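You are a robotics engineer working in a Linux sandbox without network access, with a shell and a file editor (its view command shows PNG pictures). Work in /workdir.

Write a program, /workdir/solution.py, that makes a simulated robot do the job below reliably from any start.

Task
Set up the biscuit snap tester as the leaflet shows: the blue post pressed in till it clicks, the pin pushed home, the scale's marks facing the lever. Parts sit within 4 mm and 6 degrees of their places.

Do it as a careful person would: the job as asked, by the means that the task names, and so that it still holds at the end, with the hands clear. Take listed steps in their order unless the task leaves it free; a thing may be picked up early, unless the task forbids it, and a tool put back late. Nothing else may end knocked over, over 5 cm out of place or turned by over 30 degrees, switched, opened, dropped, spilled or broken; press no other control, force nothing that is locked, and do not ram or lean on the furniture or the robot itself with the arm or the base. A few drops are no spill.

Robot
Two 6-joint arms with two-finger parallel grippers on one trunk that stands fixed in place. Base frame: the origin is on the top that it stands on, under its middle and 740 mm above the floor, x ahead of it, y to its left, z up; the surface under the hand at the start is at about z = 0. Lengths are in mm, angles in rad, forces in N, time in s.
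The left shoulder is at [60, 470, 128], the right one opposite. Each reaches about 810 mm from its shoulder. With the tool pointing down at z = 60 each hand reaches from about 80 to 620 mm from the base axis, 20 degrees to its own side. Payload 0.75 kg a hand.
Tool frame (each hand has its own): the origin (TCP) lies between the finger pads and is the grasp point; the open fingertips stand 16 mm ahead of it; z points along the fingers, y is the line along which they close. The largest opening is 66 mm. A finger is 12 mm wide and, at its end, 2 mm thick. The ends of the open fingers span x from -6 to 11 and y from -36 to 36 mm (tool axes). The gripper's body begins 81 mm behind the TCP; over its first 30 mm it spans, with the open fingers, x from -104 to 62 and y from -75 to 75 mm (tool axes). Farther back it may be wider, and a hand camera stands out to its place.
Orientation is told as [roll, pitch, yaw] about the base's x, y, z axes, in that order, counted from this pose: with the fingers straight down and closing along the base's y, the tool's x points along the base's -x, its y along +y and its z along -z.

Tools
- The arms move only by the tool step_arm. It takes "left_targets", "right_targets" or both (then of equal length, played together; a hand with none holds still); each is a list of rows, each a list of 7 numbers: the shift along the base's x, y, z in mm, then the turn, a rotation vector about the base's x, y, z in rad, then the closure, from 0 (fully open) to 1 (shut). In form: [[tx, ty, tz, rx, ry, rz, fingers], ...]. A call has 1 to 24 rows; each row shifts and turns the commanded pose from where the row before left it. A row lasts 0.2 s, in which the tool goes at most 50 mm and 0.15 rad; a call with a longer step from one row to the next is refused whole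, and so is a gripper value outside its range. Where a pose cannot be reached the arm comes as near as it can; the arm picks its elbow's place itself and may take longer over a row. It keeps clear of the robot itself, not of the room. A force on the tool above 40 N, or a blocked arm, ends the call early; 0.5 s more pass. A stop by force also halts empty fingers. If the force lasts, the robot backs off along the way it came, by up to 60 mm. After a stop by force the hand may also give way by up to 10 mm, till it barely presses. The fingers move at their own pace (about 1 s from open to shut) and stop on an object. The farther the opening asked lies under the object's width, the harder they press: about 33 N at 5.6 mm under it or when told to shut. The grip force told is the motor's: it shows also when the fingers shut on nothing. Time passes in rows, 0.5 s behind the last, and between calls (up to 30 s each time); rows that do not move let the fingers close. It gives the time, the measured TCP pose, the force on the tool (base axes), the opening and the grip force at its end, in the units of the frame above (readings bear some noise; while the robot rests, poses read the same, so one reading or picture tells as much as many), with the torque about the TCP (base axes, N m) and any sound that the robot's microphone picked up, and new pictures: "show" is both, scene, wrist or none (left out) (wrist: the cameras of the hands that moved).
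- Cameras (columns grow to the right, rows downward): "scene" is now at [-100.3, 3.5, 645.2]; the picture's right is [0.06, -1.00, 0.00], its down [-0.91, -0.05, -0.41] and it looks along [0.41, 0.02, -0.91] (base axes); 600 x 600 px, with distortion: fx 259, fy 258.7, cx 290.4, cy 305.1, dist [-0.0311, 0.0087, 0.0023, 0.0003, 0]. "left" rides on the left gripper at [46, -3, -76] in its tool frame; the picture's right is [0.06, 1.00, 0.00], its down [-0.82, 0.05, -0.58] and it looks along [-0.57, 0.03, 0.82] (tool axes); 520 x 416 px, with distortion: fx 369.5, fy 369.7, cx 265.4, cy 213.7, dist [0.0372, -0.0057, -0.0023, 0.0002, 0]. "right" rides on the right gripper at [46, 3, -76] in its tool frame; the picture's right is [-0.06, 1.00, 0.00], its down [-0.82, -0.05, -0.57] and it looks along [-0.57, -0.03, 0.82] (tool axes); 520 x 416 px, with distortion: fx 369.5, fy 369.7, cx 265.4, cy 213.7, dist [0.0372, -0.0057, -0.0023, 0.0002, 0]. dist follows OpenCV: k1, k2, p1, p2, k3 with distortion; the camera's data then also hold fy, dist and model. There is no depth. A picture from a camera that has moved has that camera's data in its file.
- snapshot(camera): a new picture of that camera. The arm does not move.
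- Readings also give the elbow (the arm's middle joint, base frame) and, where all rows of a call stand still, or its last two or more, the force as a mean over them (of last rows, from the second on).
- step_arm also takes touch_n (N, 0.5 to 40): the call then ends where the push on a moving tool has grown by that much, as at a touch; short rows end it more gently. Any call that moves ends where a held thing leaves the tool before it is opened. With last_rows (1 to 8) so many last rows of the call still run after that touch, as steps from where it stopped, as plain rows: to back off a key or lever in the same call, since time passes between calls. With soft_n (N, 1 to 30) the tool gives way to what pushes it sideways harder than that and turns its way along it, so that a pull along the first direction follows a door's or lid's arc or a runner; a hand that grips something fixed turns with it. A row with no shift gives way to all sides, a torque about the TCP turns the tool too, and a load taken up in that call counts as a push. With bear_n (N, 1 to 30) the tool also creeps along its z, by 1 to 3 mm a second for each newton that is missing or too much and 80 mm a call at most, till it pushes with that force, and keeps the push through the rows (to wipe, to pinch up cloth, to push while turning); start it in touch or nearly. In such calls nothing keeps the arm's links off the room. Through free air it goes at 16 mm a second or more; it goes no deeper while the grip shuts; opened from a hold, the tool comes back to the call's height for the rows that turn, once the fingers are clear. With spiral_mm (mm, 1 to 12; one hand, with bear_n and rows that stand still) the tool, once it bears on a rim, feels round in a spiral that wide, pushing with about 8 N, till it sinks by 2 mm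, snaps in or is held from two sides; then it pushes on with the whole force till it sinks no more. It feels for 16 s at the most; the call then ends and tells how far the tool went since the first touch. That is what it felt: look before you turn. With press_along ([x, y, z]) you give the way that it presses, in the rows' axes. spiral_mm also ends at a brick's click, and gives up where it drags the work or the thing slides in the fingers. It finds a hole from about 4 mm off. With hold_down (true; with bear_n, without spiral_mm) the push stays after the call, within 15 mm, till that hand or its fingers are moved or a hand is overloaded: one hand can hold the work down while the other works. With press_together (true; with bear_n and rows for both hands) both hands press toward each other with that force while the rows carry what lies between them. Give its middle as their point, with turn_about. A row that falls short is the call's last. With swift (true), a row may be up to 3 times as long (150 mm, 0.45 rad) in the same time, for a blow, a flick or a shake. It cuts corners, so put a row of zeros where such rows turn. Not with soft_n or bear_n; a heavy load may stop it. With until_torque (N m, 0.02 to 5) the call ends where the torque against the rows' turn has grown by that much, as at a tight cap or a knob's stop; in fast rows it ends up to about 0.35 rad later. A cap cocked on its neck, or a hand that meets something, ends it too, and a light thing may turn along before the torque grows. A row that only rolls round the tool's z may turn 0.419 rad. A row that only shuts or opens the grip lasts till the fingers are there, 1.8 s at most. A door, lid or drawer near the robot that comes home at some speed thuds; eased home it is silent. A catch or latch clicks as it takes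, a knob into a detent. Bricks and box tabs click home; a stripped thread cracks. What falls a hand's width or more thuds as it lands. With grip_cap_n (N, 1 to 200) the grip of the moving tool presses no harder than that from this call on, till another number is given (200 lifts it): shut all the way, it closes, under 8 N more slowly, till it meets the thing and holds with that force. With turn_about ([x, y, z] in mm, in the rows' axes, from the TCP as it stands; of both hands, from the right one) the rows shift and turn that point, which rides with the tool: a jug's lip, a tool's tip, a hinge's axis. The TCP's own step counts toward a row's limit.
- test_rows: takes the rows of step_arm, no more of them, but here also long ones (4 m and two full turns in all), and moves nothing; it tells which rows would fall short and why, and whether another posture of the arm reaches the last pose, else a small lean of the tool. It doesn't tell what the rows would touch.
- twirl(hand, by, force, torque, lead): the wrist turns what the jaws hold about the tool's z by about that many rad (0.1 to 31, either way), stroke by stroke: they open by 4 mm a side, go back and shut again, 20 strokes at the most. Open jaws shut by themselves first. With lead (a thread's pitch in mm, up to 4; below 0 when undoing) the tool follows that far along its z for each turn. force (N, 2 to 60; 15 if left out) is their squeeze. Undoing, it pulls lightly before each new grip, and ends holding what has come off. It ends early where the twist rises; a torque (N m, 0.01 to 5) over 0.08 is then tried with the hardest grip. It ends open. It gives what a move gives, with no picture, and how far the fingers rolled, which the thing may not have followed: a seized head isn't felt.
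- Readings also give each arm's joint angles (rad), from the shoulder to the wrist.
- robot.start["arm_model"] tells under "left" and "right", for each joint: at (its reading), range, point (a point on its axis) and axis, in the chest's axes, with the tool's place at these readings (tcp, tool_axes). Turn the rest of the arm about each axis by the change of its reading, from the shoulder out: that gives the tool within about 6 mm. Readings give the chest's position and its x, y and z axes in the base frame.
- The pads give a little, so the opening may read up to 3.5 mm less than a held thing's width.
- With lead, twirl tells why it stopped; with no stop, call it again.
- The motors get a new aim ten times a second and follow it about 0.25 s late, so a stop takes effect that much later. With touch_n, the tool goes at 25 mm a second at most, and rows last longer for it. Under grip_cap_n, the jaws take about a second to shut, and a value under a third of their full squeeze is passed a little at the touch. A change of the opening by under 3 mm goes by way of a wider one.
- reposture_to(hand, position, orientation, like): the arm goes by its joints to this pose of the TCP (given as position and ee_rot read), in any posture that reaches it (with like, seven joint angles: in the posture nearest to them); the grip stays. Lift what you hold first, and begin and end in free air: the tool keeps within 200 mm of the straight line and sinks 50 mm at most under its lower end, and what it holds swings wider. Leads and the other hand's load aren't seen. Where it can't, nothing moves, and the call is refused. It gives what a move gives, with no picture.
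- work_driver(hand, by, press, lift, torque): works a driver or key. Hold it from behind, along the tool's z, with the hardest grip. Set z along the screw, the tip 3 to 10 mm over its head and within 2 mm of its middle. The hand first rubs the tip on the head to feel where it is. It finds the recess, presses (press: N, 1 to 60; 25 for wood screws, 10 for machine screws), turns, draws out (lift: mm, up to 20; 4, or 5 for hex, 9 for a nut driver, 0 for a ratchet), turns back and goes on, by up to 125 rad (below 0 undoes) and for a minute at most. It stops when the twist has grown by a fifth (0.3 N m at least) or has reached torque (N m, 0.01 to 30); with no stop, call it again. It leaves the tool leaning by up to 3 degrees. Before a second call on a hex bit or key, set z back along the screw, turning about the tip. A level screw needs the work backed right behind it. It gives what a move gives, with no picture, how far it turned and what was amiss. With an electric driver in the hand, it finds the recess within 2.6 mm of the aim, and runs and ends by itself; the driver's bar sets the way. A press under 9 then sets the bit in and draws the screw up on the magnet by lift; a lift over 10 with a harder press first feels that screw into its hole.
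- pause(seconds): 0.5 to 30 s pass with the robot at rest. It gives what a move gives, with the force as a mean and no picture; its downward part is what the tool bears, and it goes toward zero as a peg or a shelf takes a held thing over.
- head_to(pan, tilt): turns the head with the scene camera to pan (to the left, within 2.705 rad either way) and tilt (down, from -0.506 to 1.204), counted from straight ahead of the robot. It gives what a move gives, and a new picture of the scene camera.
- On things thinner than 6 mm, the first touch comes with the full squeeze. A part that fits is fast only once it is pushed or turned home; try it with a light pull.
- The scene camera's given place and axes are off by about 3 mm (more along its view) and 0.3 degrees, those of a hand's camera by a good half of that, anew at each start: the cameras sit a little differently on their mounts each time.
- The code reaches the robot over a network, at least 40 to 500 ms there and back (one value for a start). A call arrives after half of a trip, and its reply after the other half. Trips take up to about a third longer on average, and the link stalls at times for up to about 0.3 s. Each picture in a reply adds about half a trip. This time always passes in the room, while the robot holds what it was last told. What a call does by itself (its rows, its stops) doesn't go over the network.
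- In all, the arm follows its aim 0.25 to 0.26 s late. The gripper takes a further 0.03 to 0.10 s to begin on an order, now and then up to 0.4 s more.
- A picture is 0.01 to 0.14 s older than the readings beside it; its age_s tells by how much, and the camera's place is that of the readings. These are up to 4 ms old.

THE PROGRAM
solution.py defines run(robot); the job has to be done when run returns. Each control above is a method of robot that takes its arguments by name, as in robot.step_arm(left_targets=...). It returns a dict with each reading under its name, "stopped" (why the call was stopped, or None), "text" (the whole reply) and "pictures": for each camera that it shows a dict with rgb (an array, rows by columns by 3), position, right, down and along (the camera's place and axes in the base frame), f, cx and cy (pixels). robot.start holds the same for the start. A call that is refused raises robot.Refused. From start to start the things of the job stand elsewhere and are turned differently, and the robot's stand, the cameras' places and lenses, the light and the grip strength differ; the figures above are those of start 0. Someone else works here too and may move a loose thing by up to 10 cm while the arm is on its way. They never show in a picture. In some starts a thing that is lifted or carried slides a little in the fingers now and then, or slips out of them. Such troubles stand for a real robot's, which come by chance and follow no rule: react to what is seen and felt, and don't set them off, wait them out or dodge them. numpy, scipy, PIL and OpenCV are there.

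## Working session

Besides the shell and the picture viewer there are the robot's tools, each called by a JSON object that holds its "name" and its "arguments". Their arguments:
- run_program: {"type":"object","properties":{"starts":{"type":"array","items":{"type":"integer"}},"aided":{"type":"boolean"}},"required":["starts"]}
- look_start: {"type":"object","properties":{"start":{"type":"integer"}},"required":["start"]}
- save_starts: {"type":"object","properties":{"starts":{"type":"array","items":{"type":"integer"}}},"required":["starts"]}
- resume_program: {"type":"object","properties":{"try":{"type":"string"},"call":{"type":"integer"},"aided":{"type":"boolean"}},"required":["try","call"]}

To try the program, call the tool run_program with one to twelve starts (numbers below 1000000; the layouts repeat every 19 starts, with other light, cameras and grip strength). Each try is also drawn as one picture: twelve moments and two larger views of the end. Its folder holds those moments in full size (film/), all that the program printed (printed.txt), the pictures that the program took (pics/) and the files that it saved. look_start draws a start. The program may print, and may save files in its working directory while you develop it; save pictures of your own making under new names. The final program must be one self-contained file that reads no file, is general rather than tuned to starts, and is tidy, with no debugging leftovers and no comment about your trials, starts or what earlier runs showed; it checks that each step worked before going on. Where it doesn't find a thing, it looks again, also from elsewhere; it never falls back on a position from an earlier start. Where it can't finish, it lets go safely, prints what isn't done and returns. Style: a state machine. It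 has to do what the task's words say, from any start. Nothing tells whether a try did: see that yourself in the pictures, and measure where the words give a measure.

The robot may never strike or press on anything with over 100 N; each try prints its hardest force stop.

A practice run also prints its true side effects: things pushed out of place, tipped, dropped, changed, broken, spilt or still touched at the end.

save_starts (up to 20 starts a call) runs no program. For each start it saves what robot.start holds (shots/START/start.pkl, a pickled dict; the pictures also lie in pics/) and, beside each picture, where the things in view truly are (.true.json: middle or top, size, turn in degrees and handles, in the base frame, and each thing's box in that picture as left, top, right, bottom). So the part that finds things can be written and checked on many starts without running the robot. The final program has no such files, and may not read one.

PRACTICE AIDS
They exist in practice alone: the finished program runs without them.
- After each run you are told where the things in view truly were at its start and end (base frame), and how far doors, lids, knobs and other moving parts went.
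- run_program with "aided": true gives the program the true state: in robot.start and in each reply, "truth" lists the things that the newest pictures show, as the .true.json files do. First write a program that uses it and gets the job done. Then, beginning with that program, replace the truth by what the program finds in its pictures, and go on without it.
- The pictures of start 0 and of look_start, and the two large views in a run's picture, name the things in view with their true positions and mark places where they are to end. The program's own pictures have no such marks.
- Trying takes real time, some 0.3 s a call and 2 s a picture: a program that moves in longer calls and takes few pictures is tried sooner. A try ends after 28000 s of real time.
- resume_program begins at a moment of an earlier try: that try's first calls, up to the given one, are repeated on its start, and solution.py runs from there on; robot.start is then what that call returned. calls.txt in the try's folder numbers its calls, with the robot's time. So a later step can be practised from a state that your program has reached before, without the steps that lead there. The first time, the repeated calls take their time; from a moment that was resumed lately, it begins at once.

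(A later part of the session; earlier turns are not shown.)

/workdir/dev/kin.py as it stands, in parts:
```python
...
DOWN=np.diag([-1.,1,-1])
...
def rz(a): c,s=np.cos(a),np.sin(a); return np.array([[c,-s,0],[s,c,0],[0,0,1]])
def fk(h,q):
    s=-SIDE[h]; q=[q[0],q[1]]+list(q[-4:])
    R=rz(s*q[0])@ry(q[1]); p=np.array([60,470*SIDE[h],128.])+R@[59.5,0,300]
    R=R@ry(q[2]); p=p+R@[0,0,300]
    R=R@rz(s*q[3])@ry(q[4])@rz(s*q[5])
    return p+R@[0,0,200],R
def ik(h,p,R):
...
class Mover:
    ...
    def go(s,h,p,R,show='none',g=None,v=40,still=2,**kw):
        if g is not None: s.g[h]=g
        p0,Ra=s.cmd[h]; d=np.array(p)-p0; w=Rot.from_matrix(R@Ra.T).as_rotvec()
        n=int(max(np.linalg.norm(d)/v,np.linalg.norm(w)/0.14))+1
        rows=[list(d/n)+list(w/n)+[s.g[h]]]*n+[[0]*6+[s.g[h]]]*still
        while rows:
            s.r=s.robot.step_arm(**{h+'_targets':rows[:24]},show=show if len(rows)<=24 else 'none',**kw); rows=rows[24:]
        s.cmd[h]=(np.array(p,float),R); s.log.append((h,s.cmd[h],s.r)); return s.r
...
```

View /workdir/pics/v0.png

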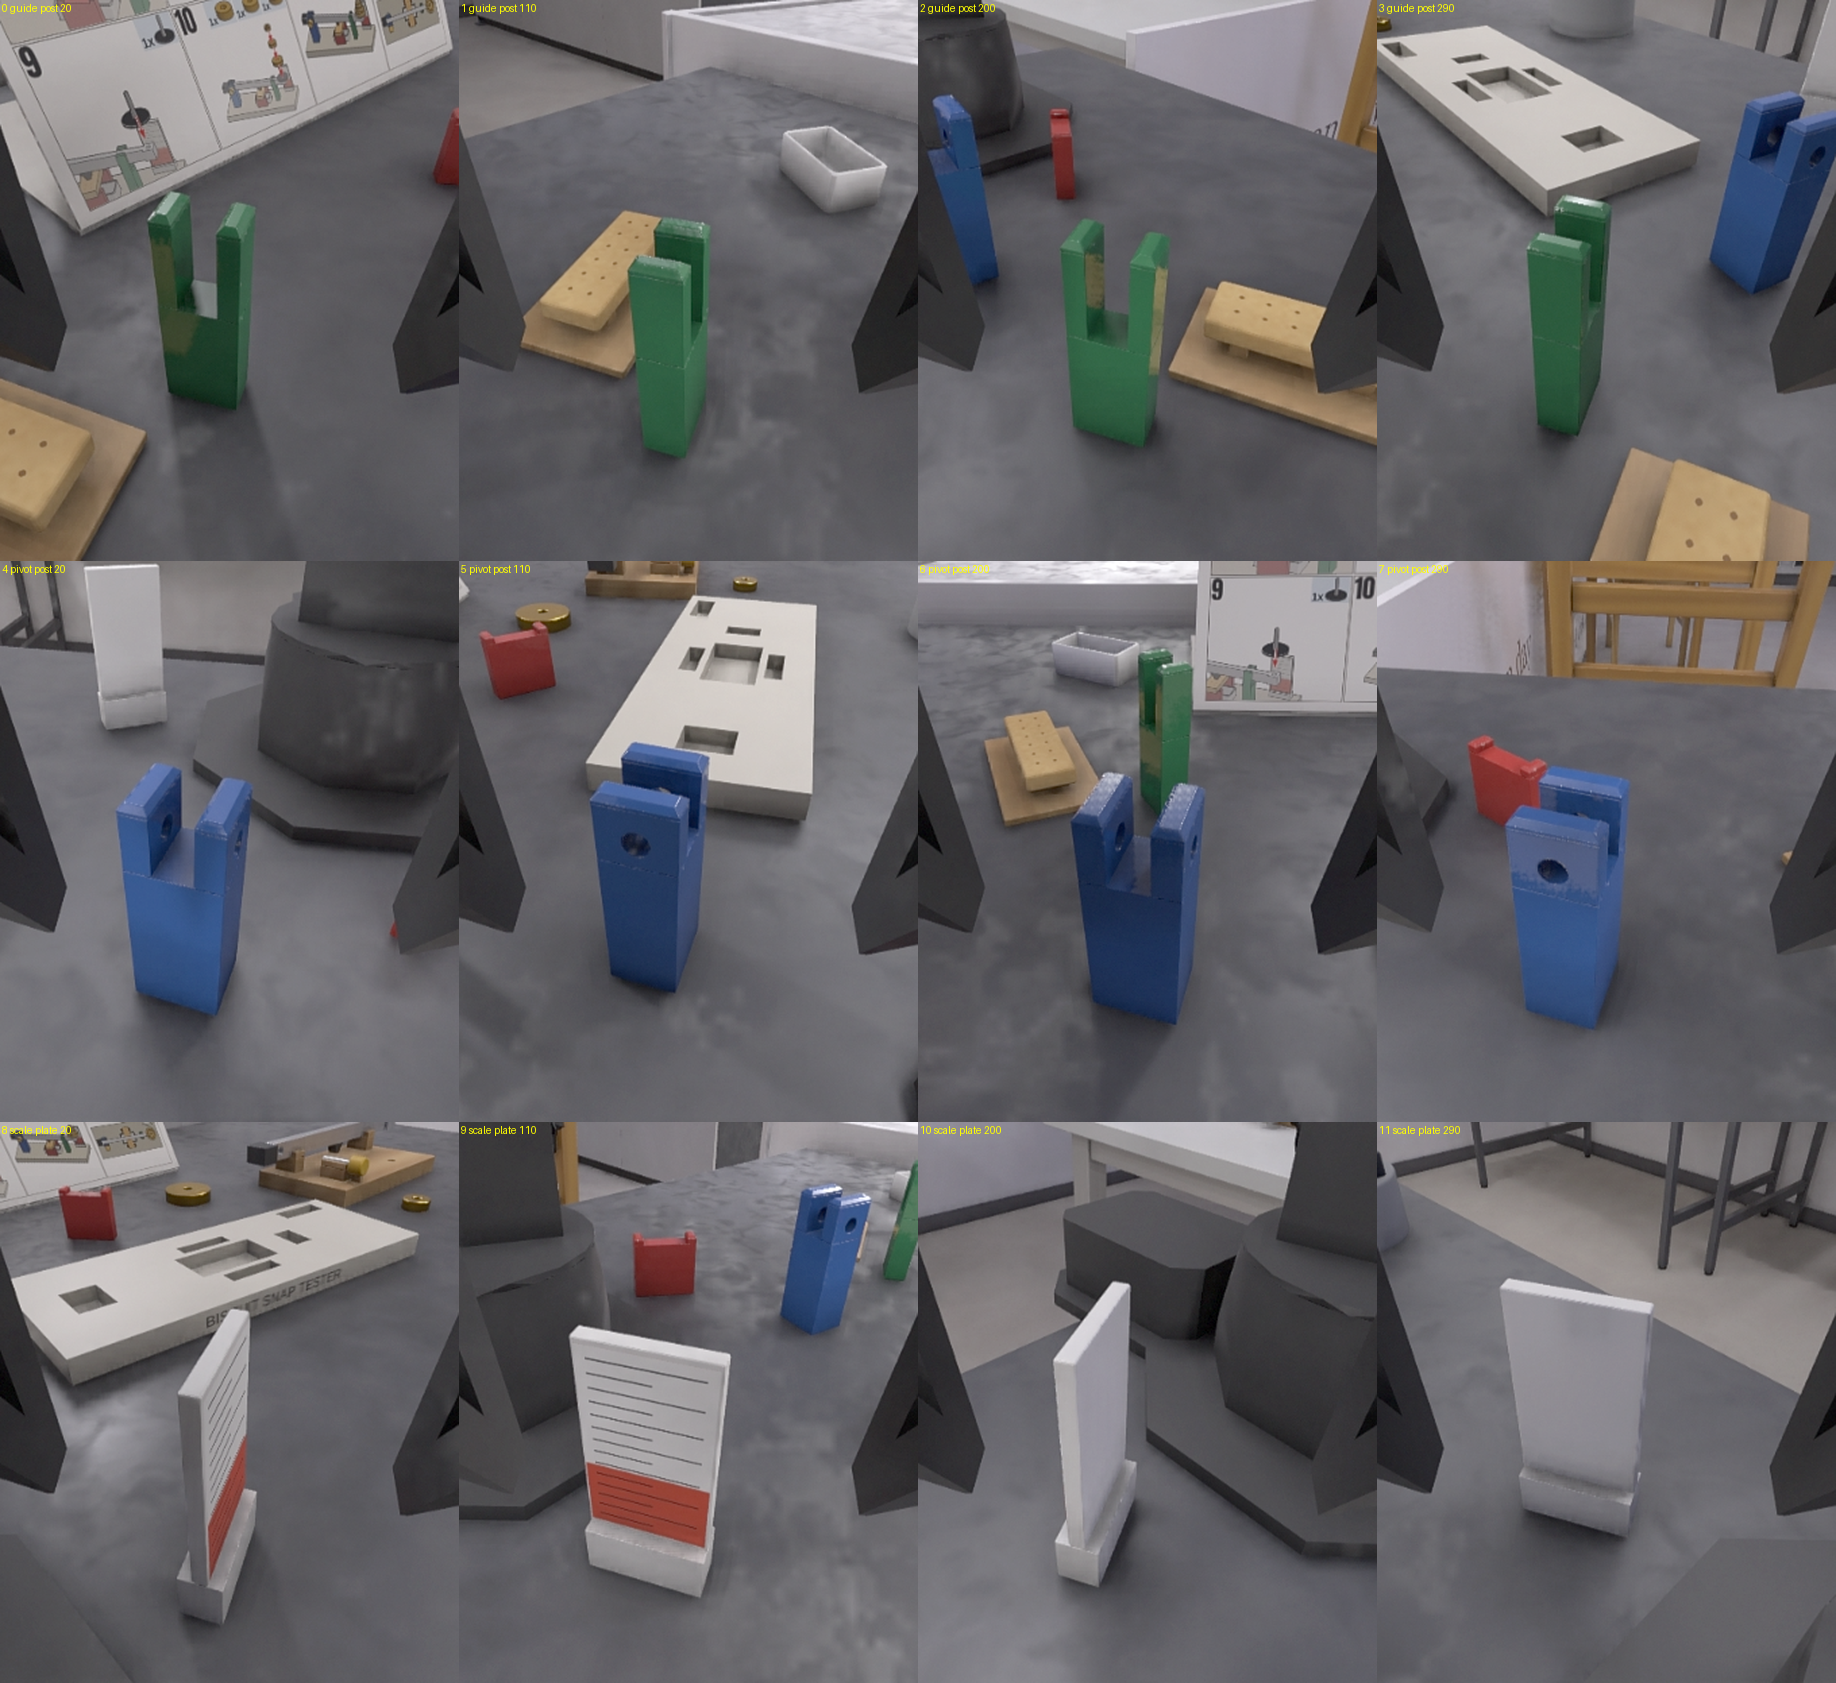

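View /workdir/pics/v1.png

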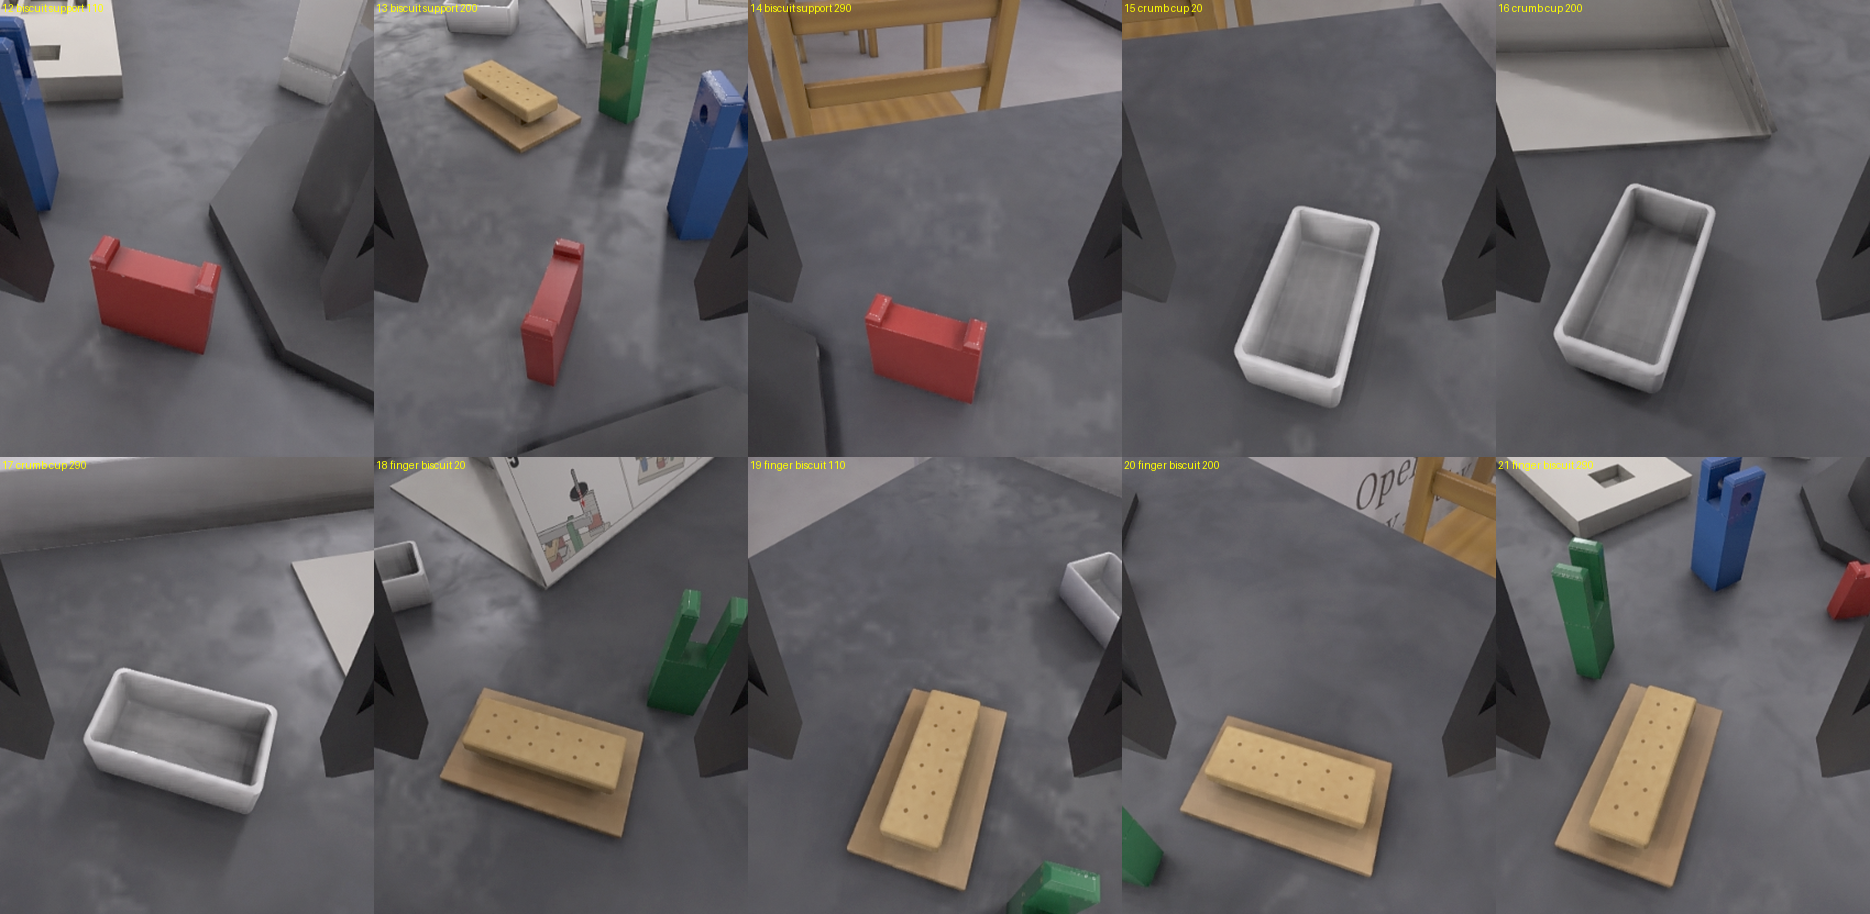

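View /workdir/pics/v2.png

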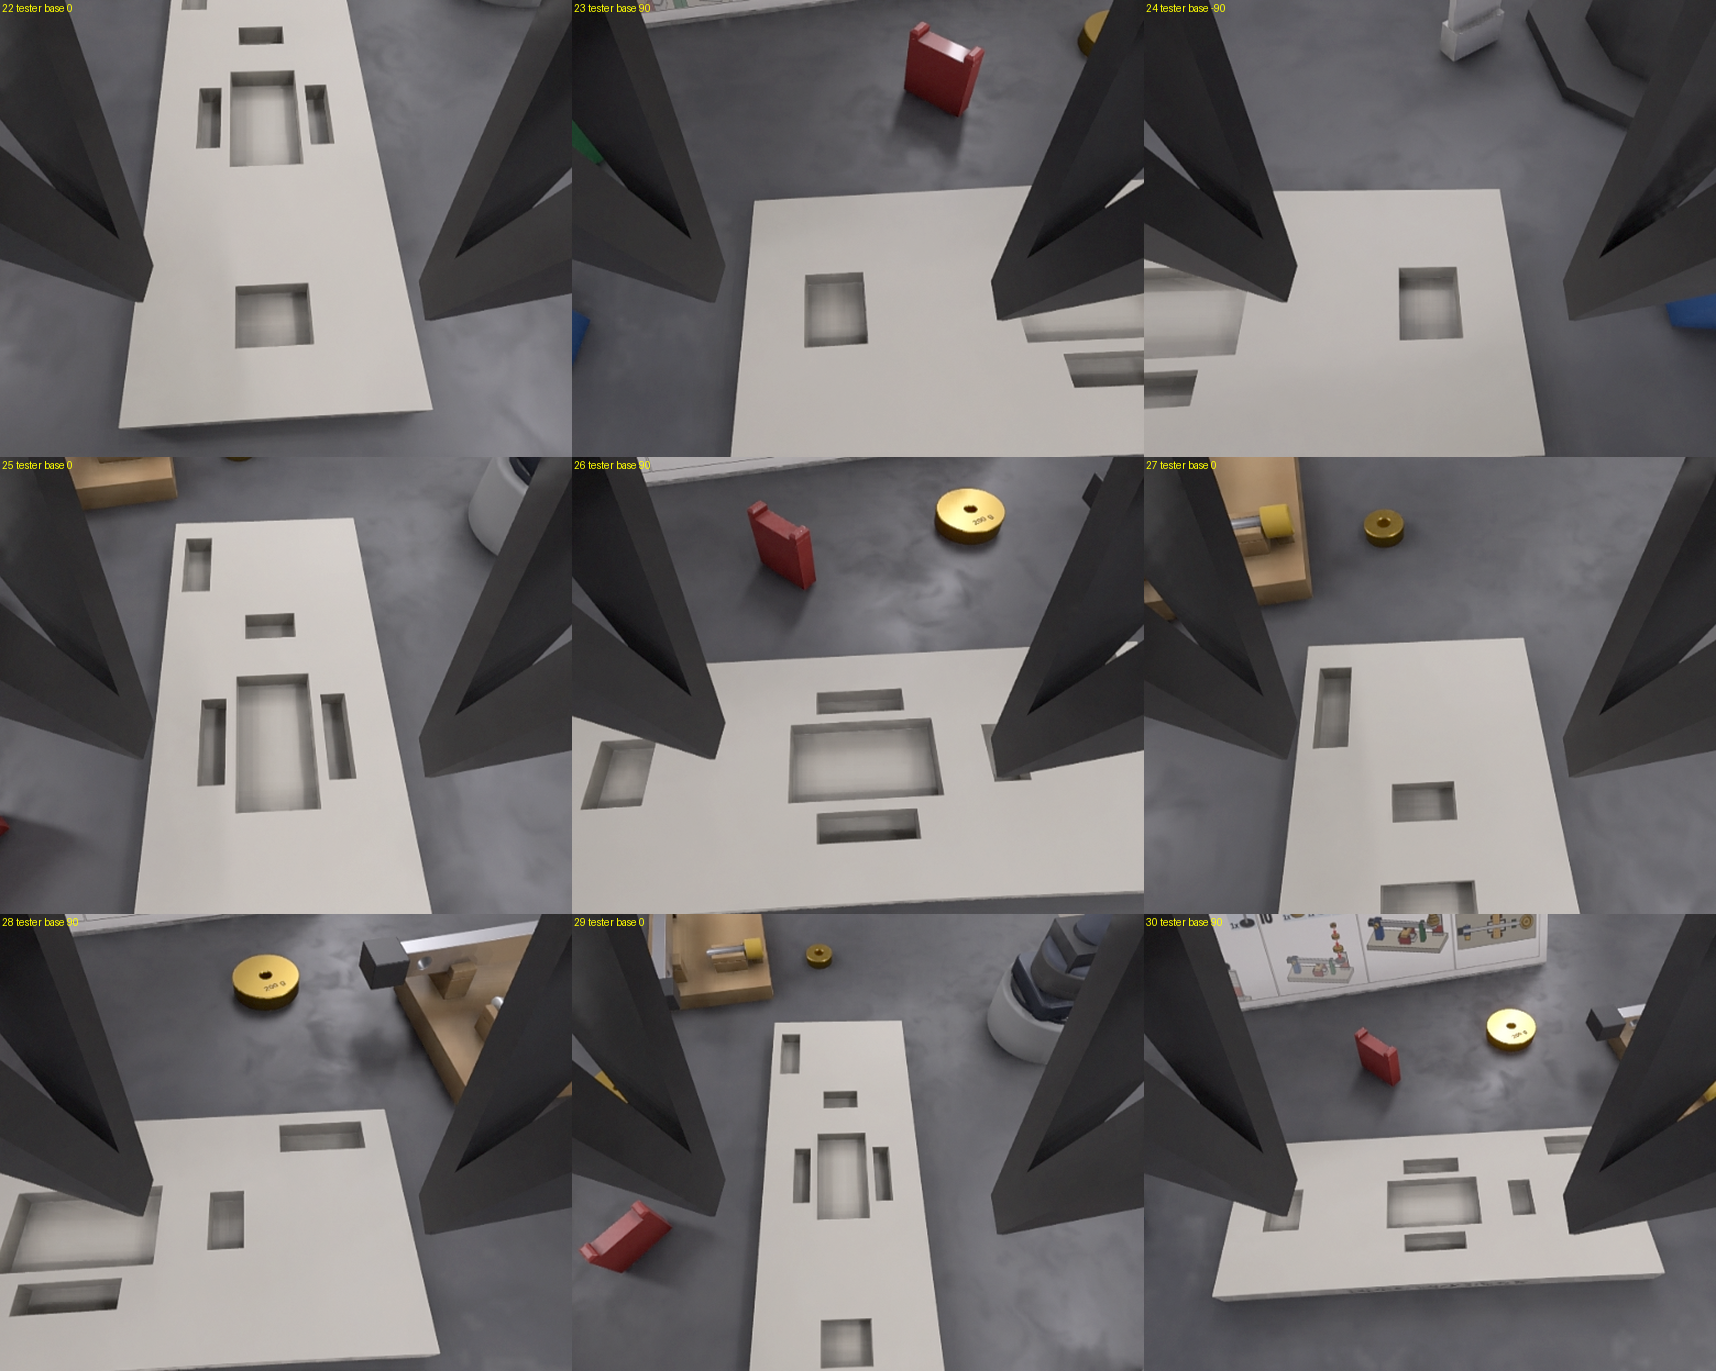

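View /workdir/pics/v3.png

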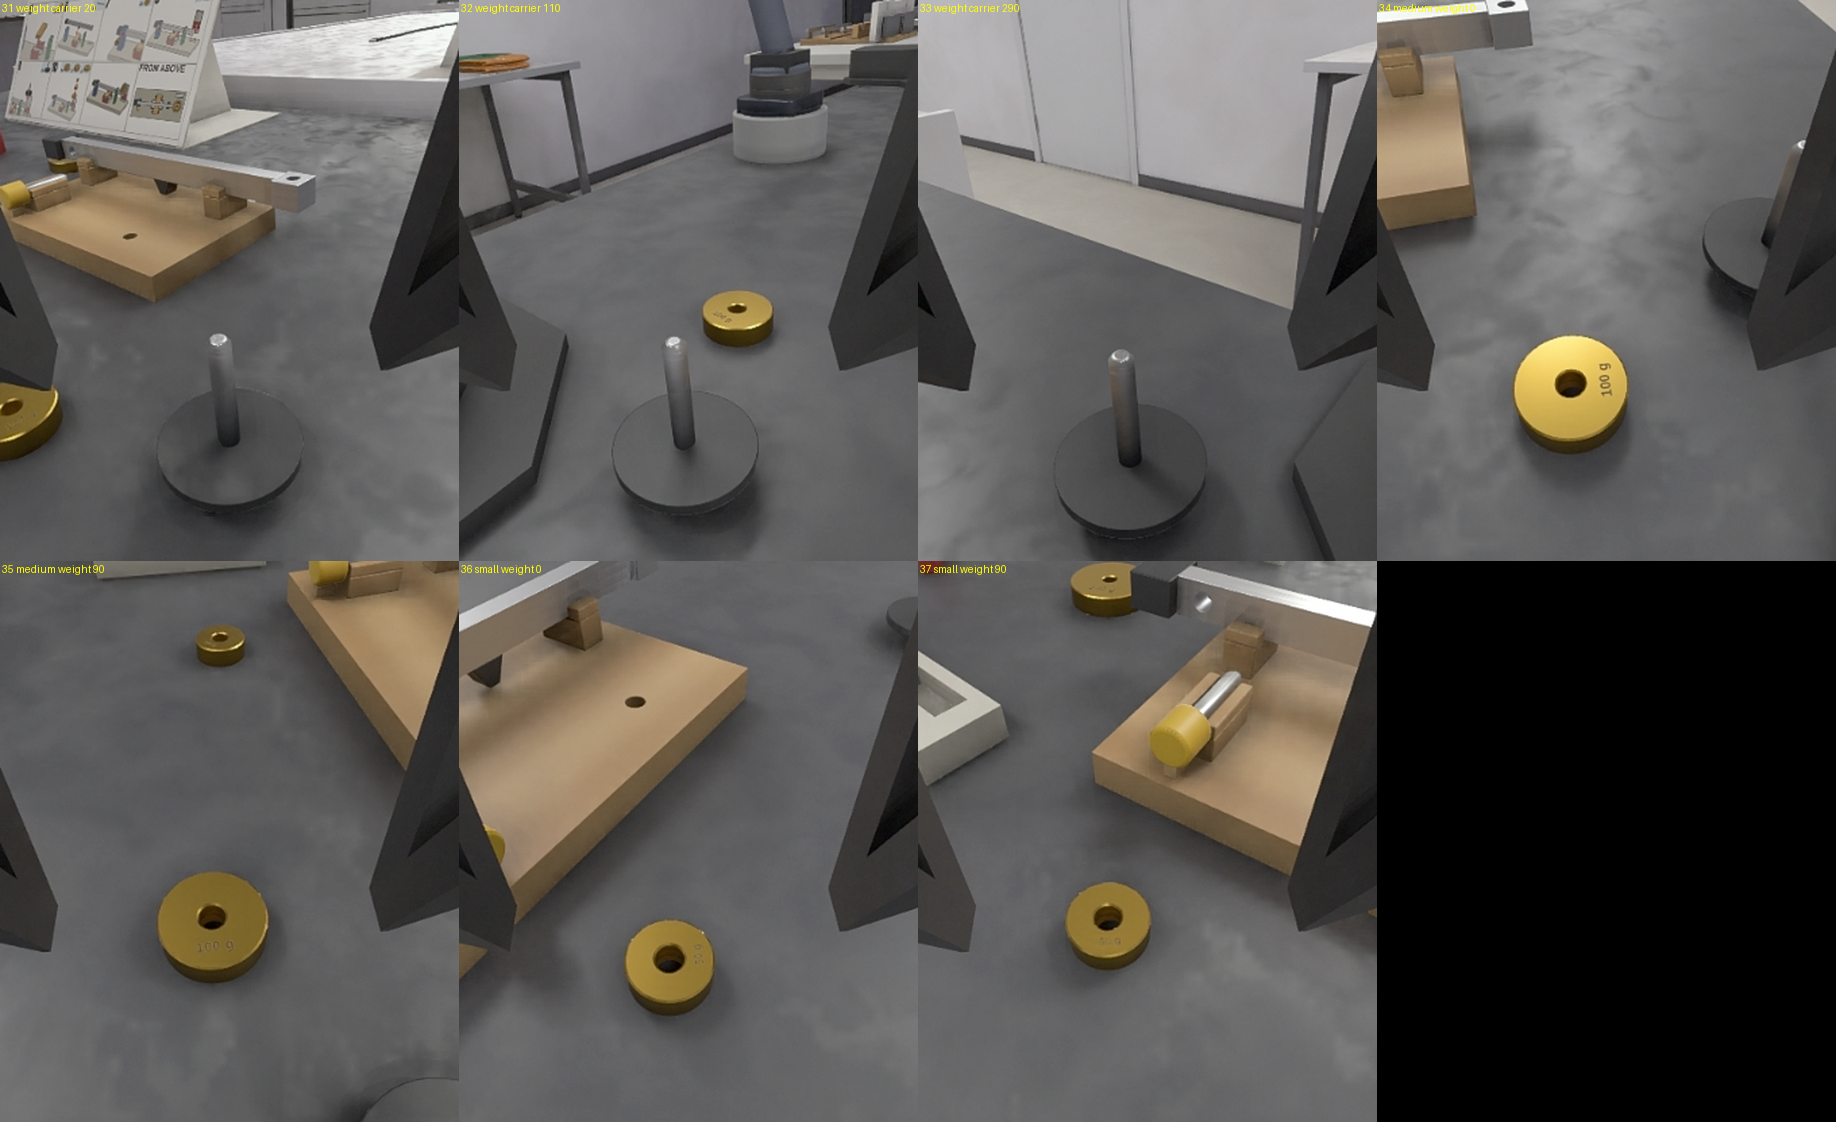

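View /workdir/pics/v4.png

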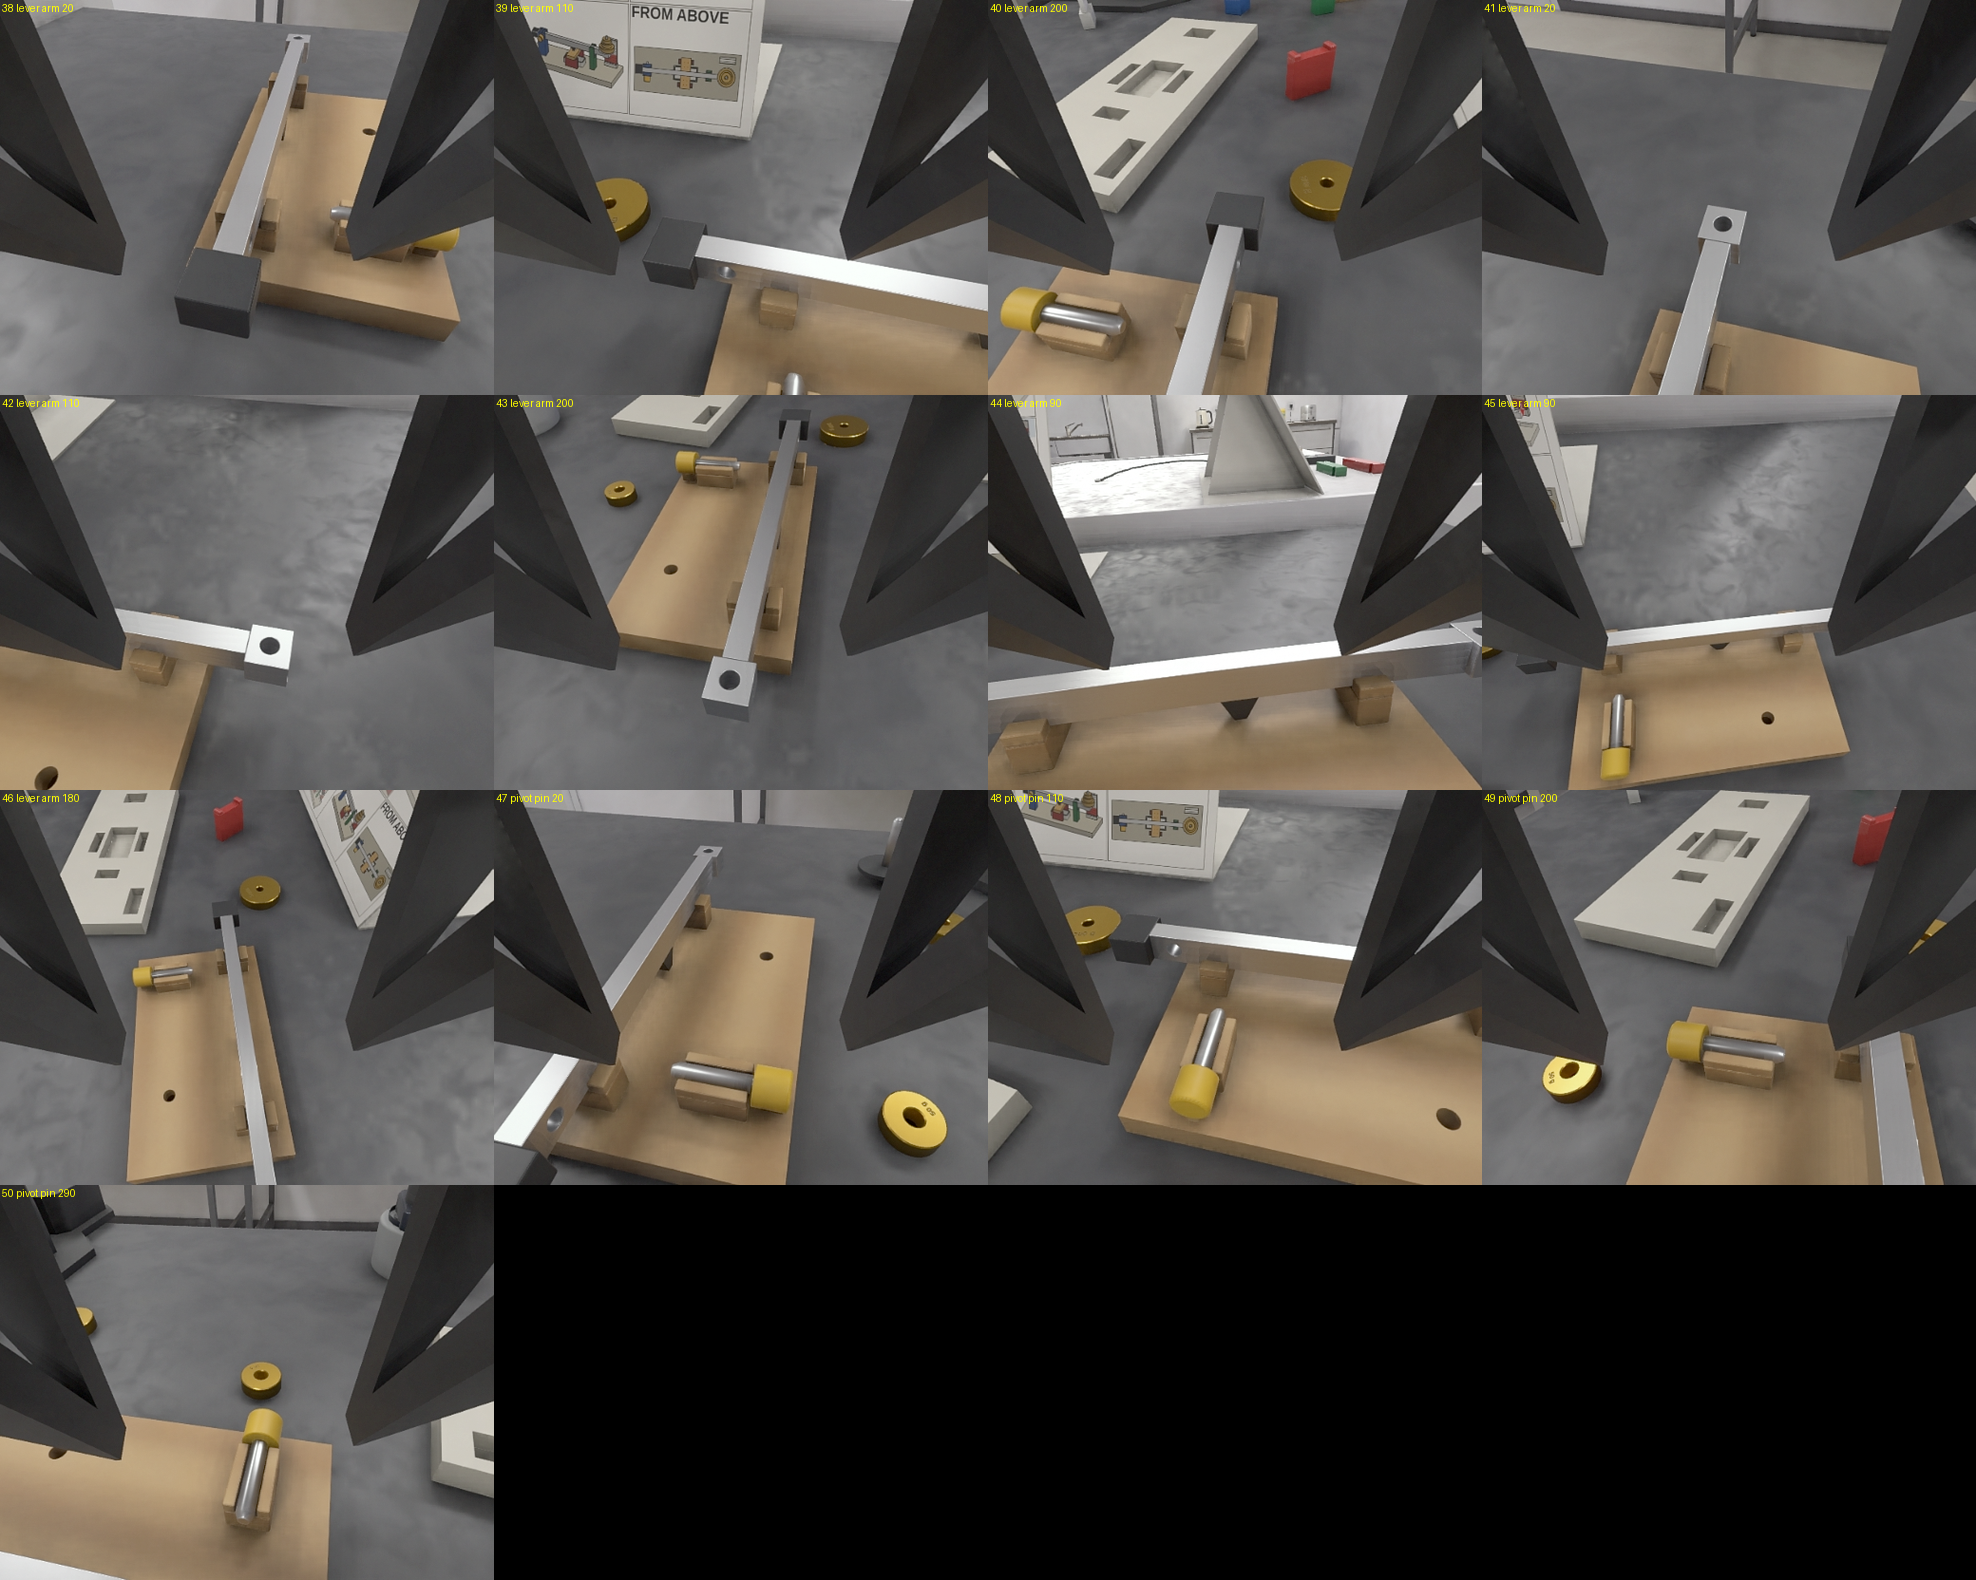

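```bash
cd /workdir
cat > dev/t3.py <<'E'
def run(robot):
    import pickle
    m=Mover(robot); out=[]
    m.go('right',[300,-480,250],DOWN)
    h='left'
    B=[t for t in robot.start['truth'] if t['name']=='tester base'][0]
    a=np.radians(B['yaw'])
    p=np.array(B['centre'])+rz(a)@[-20,0,70]
    r=m.go(h,[p[0],p[1],200],rz(a)@DOWN)
    r=m.go(h,p,rz(a)@DOWN,'wrist'); q0=ik(h,p,rz(a)@DOWN); out.append((q0,r))
    r=robot.pause(seconds=2); out.append((q0,r))
    d=np.array([1,-1,-1,1,1,1.])*[1,1,.7,1.5,1.5,1.5]
    seq=list(range(1,11))+list(range(9,-9,-1))+list(range(-7,3))
    for i,k in enumerate(seq):
        q=q0+d*k*0.005
        r=m.go(h,*fk(h,q),still=0,show='wrist' if i%2 else 'none'); out.append((q,r))
    r=robot.pause(seconds=2); out.append((q,r))
    r=m.go(h,*fk(h,q),still=3); out.append((q,r))
    pickle.dump(out,open('tri.pkl','wb'))
E
cat dev/kin.py dev/t3.py > solution.py
```

```text
(no output)
```

{"name": "run_program", "arguments": {"starts": [16,17,18], "aided": true}}

```text
start 16: the program ran to its end; ended at 64 s after 44 calls; force stops 0; side effects: none; picture: runs/006_start16/film.png
truly, at the start (base frame, mm): tester base middle [264.0, 38.0, 10.0], turned -93.0 degrees; guide post middle [224.0, 252.0, 43.0], turned -63.0 degrees; biscuit support middle [417.0, 107.0, 23.0], turned 60.0 degrees; biscuit support middle [226.0, 355.0, 23.0], turned -150.0 degrees; crumb cup middle [42.0, 286.0, 14.0], turned 110.0 degrees; scale plate middle [362.0, 219.0, 50.0], turned 106.0 degrees; finger biscuit middle [436.0, 330.0, 19.0], turned -72.0 degrees; lever arm middle [423.0, -346.0, 37.0], turned -107.0 degrees; pivot pin middle [380.0, -261.0, 34.0], turned -107.0 degrees; weight carrier middle [326.0, -443.0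, 28.0], turned 9.0 degrees; large weight middle [415.0, -95.0, 6.0], turned 171.0 degrees; medium weight middle [79.0, -202.0, 6.0], turned 4.0 degrees; small weight middle [233.0, -155.0, 5.0], turned 98.0 degrees; pivot post middle [414.0, 4.0, 44.0], turned 50.0 degrees; biscuit rest middle [436.0, 330.0, 7.0], turned -72.0 degrees; leaflet middle [596.0, 34.0, 133.0], turned -87.0 degrees
truly, at the end (base frame, mm): tester base middle [264.0, 38.0, 10.0], turned -93.0 degrees; guide post middle [224.0, 252.0, 43.0], turned -63.0 degrees; biscuit support middle [417.0, 107.0, 23.0], turned 60.0 degrees; biscuit support middle [226.0, 355.0, 23.0], turned -150.0 degrees; crumb cup middle [42.0, 286.0, 14.0], turned 110.0 degrees; scale plate middle [362.0, 219.0, 50.0], turned 106.0 degrees; finger biscuit middle [436.0, 330.0, 19.0], turned -72.0 degrees; lever arm middle [423.0, -346.0, 37.0], turned -107.0 degrees; pivot pin middle [380.0, -261.0, 34.0], turned -107.0 degrees; weight carrier middle [326.0, -443.0, 28.0], turned 9.0 degrees; large weight middle [415.0, -95.0, 6.0], turned 171.0 degrees; medium weight middle [79.0, -202.0, 6.0], turned 4.0 degrees; small weight middle [233.0, -155.0, 5.0], turned 98.0 degrees; pivot post middle [414.0, 4.0, 44.0], turned 50.0 degrees; lever holder middle [391.0, -332.0, 20.0], turned -107.0 degrees; biscuit rest middle [436.0, 330.0, 7.0], turned -72.0 degrees

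start 17: the program ran to its end; ended at 49 s after 44 calls; force stops 0; side effects: none; picture: runs/006_start17/film.png
truly, at the start (base frame, mm): tester base middle [220.0, 136.0, 10.0], turned -98.0 degrees; guide post middle [373.0, 383.0, 43.0], turned -61.0 degrees; biscuit support middle [206.0, 485.0, 23.0], turned 146.0 degrees; biscuit support middle [374.0, 160.0, 23.0], turned -141.0 degrees; crumb cup middle [577.0, 453.0, 14.0], turned 63.0 degrees; scale plate middle [41.0, 318.0, 50.0], turned -62.0 degrees; finger biscuit middle [404.0, 462.0, 19.0], turned -65.0 degrees; lever arm middle [356.0, -179.0, 37.0], turned -89.0 degrees; pivot pin middle [288.0, -112.0, 34.0], turned -89.0 degrees; weight carrier middle [203.0, -389.0, 30.0], turned 28.0 degrees; large weight middle [398.0, 20.0, 6.0], turned -70.0 degrees; medium weight middle [163.0, -303.0, 6.0], turned -5.0 degrees; small weight middle [204.0, -127.0, 5.0], turned -48.0 degrees; pivot post middle [251.0, 385.0, 44.0], turned 167.0 degrees; lever holder middle [320.0, -176.0, 20.0], turned -89.0 degrees; leaflet middle [592.0, 158.0, 133.0], turned -89.0 degrees
truly, at the end (base frame, mm): tester base middle [220.0, 136.0, 10.0], turned -98.0 degrees; biscuit support middle [206.0, 485.0, 23.0], turned 146.0 degrees; biscuit support middle [374.0, 160.0, 23.0], turned -141.0 degrees; crumb cup middle [577.0, 453.0, 14.0], turned 63.0 degrees; scale plate middle [41.0, 318.0, 50.0], turned -62.0 degrees; lever arm middle [356.0, -179.0, 37.0], turned -89.0 degrees; pivot pin middle [288.0, -112.0, 34.0], turned -89.0 degrees; weight carrier middle [203.0, -389.0, 30.0], turned 28.0 degrees; large weight middle [398.0, 20.0, 6.0], turned -70.0 degrees; medium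 weight middle [163.0, -303.0, 6.0], turned -5.0 degrees; small weight middle [204.0, -127.0, 5.0], turned -48.0 degrees; pivot post middle [251.0, 385.0, 44.0], turned 167.0 degrees; lever holder middle [320.0, -176.0, 20.0], turned -89.0 degrees; biscuit rest middle [404.0, 462.0, 7.0], turned -65.0 degrees; leaflet middle [592.0, 158.0, 133.0], turned -89.0 degrees

start 18: the program ran to its end; ended at 45 s after 44 calls; force stops 0; side effects: none; picture: runs/006_start18/film.png
truly, at the start (base frame, mm): tester base middle [277.0, 16.0, 10.0], turned -85.0 degrees; guide post middle [389.0, 331.0, 43.0], turned -114.0 degrees; biscuit support middle [482.0, 272.0, 23.0], turned 43.0 degrees; biscuit support middle [120.0, 71.0, 23.0], turned -74.0 degrees; crumb cup middle [161.0, 235.0, 14.0], turned 124.0 degrees; scale plate middle [434.0, 59.0, 50.0], turned -73.0 degrees; finger biscuit middle [365.0, 405.0, 19.0], turned -92.0 degrees; lever arm middle [418.0, -357.0, 37.0], turned -87.0 degrees; pivot pin middle [348.0, -293.0, 34.0], turned -87.0 degrees; weight carrier middle [308.0, -204.0, 30.0], turned 106.0 degrees; large weight middle [405.0, -124.0, 6.0], turned 61.0 degrees; medium weight middle [213.0, -232.0, 6.0], turned -70.0 degrees; small weight middle [423.0, -5.0, 5.0], turned -12.0 degrees; pivot post middle [480.0, 370.0, 44.0], turned -161.0 degrees; leaflet middle [589.0, -91.0, 133.0], turned -96.0 degrees; biscuit rest middle [365.0, 405.0, 7.0], turned -92.0 degrees
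truly, at the end (base frame, mm): tester base middle [277.0, 16.0, 10.0], turned -85.0 degrees; guide post middle [389.0, 331.0, 43.0], turned -114.0 degrees; biscuit support middle [120.0, 71.0, 23.0], turned -74.0 degrees; crumb cup middle [161.0, 235.0, 14.0], turned 124.0 degrees; finger biscuit middle [365.0, 405.0, 19.0], turned -92.0 degrees; lever arm middle [418.0, -357.0, 37.0], turned -87.0 degrees; pivot pin middle [348.0, -293.0, 34.0], turned -87.0 degrees; weight carrier middle [308.0, -204.0, 30.0], turned 106.0 degrees; large weight middle [405.0, -124.0, 6.0], turned 61.0 degrees; medium weight middle [213.0, -232.0, 6.0], turned -70.0 degrees; pivot post middle [480.0, 370.0, 44.0], turned -161.0 degrees; lever holder middle [383.0, -356.0, 20.0], turned -87.0 degrees; leaflet middle [589.0, -91.0, 133.0], turned -96.0 degrees; biscuit rest middle [365.0, 405.0, 7.0], turned -92.0 degrees
```

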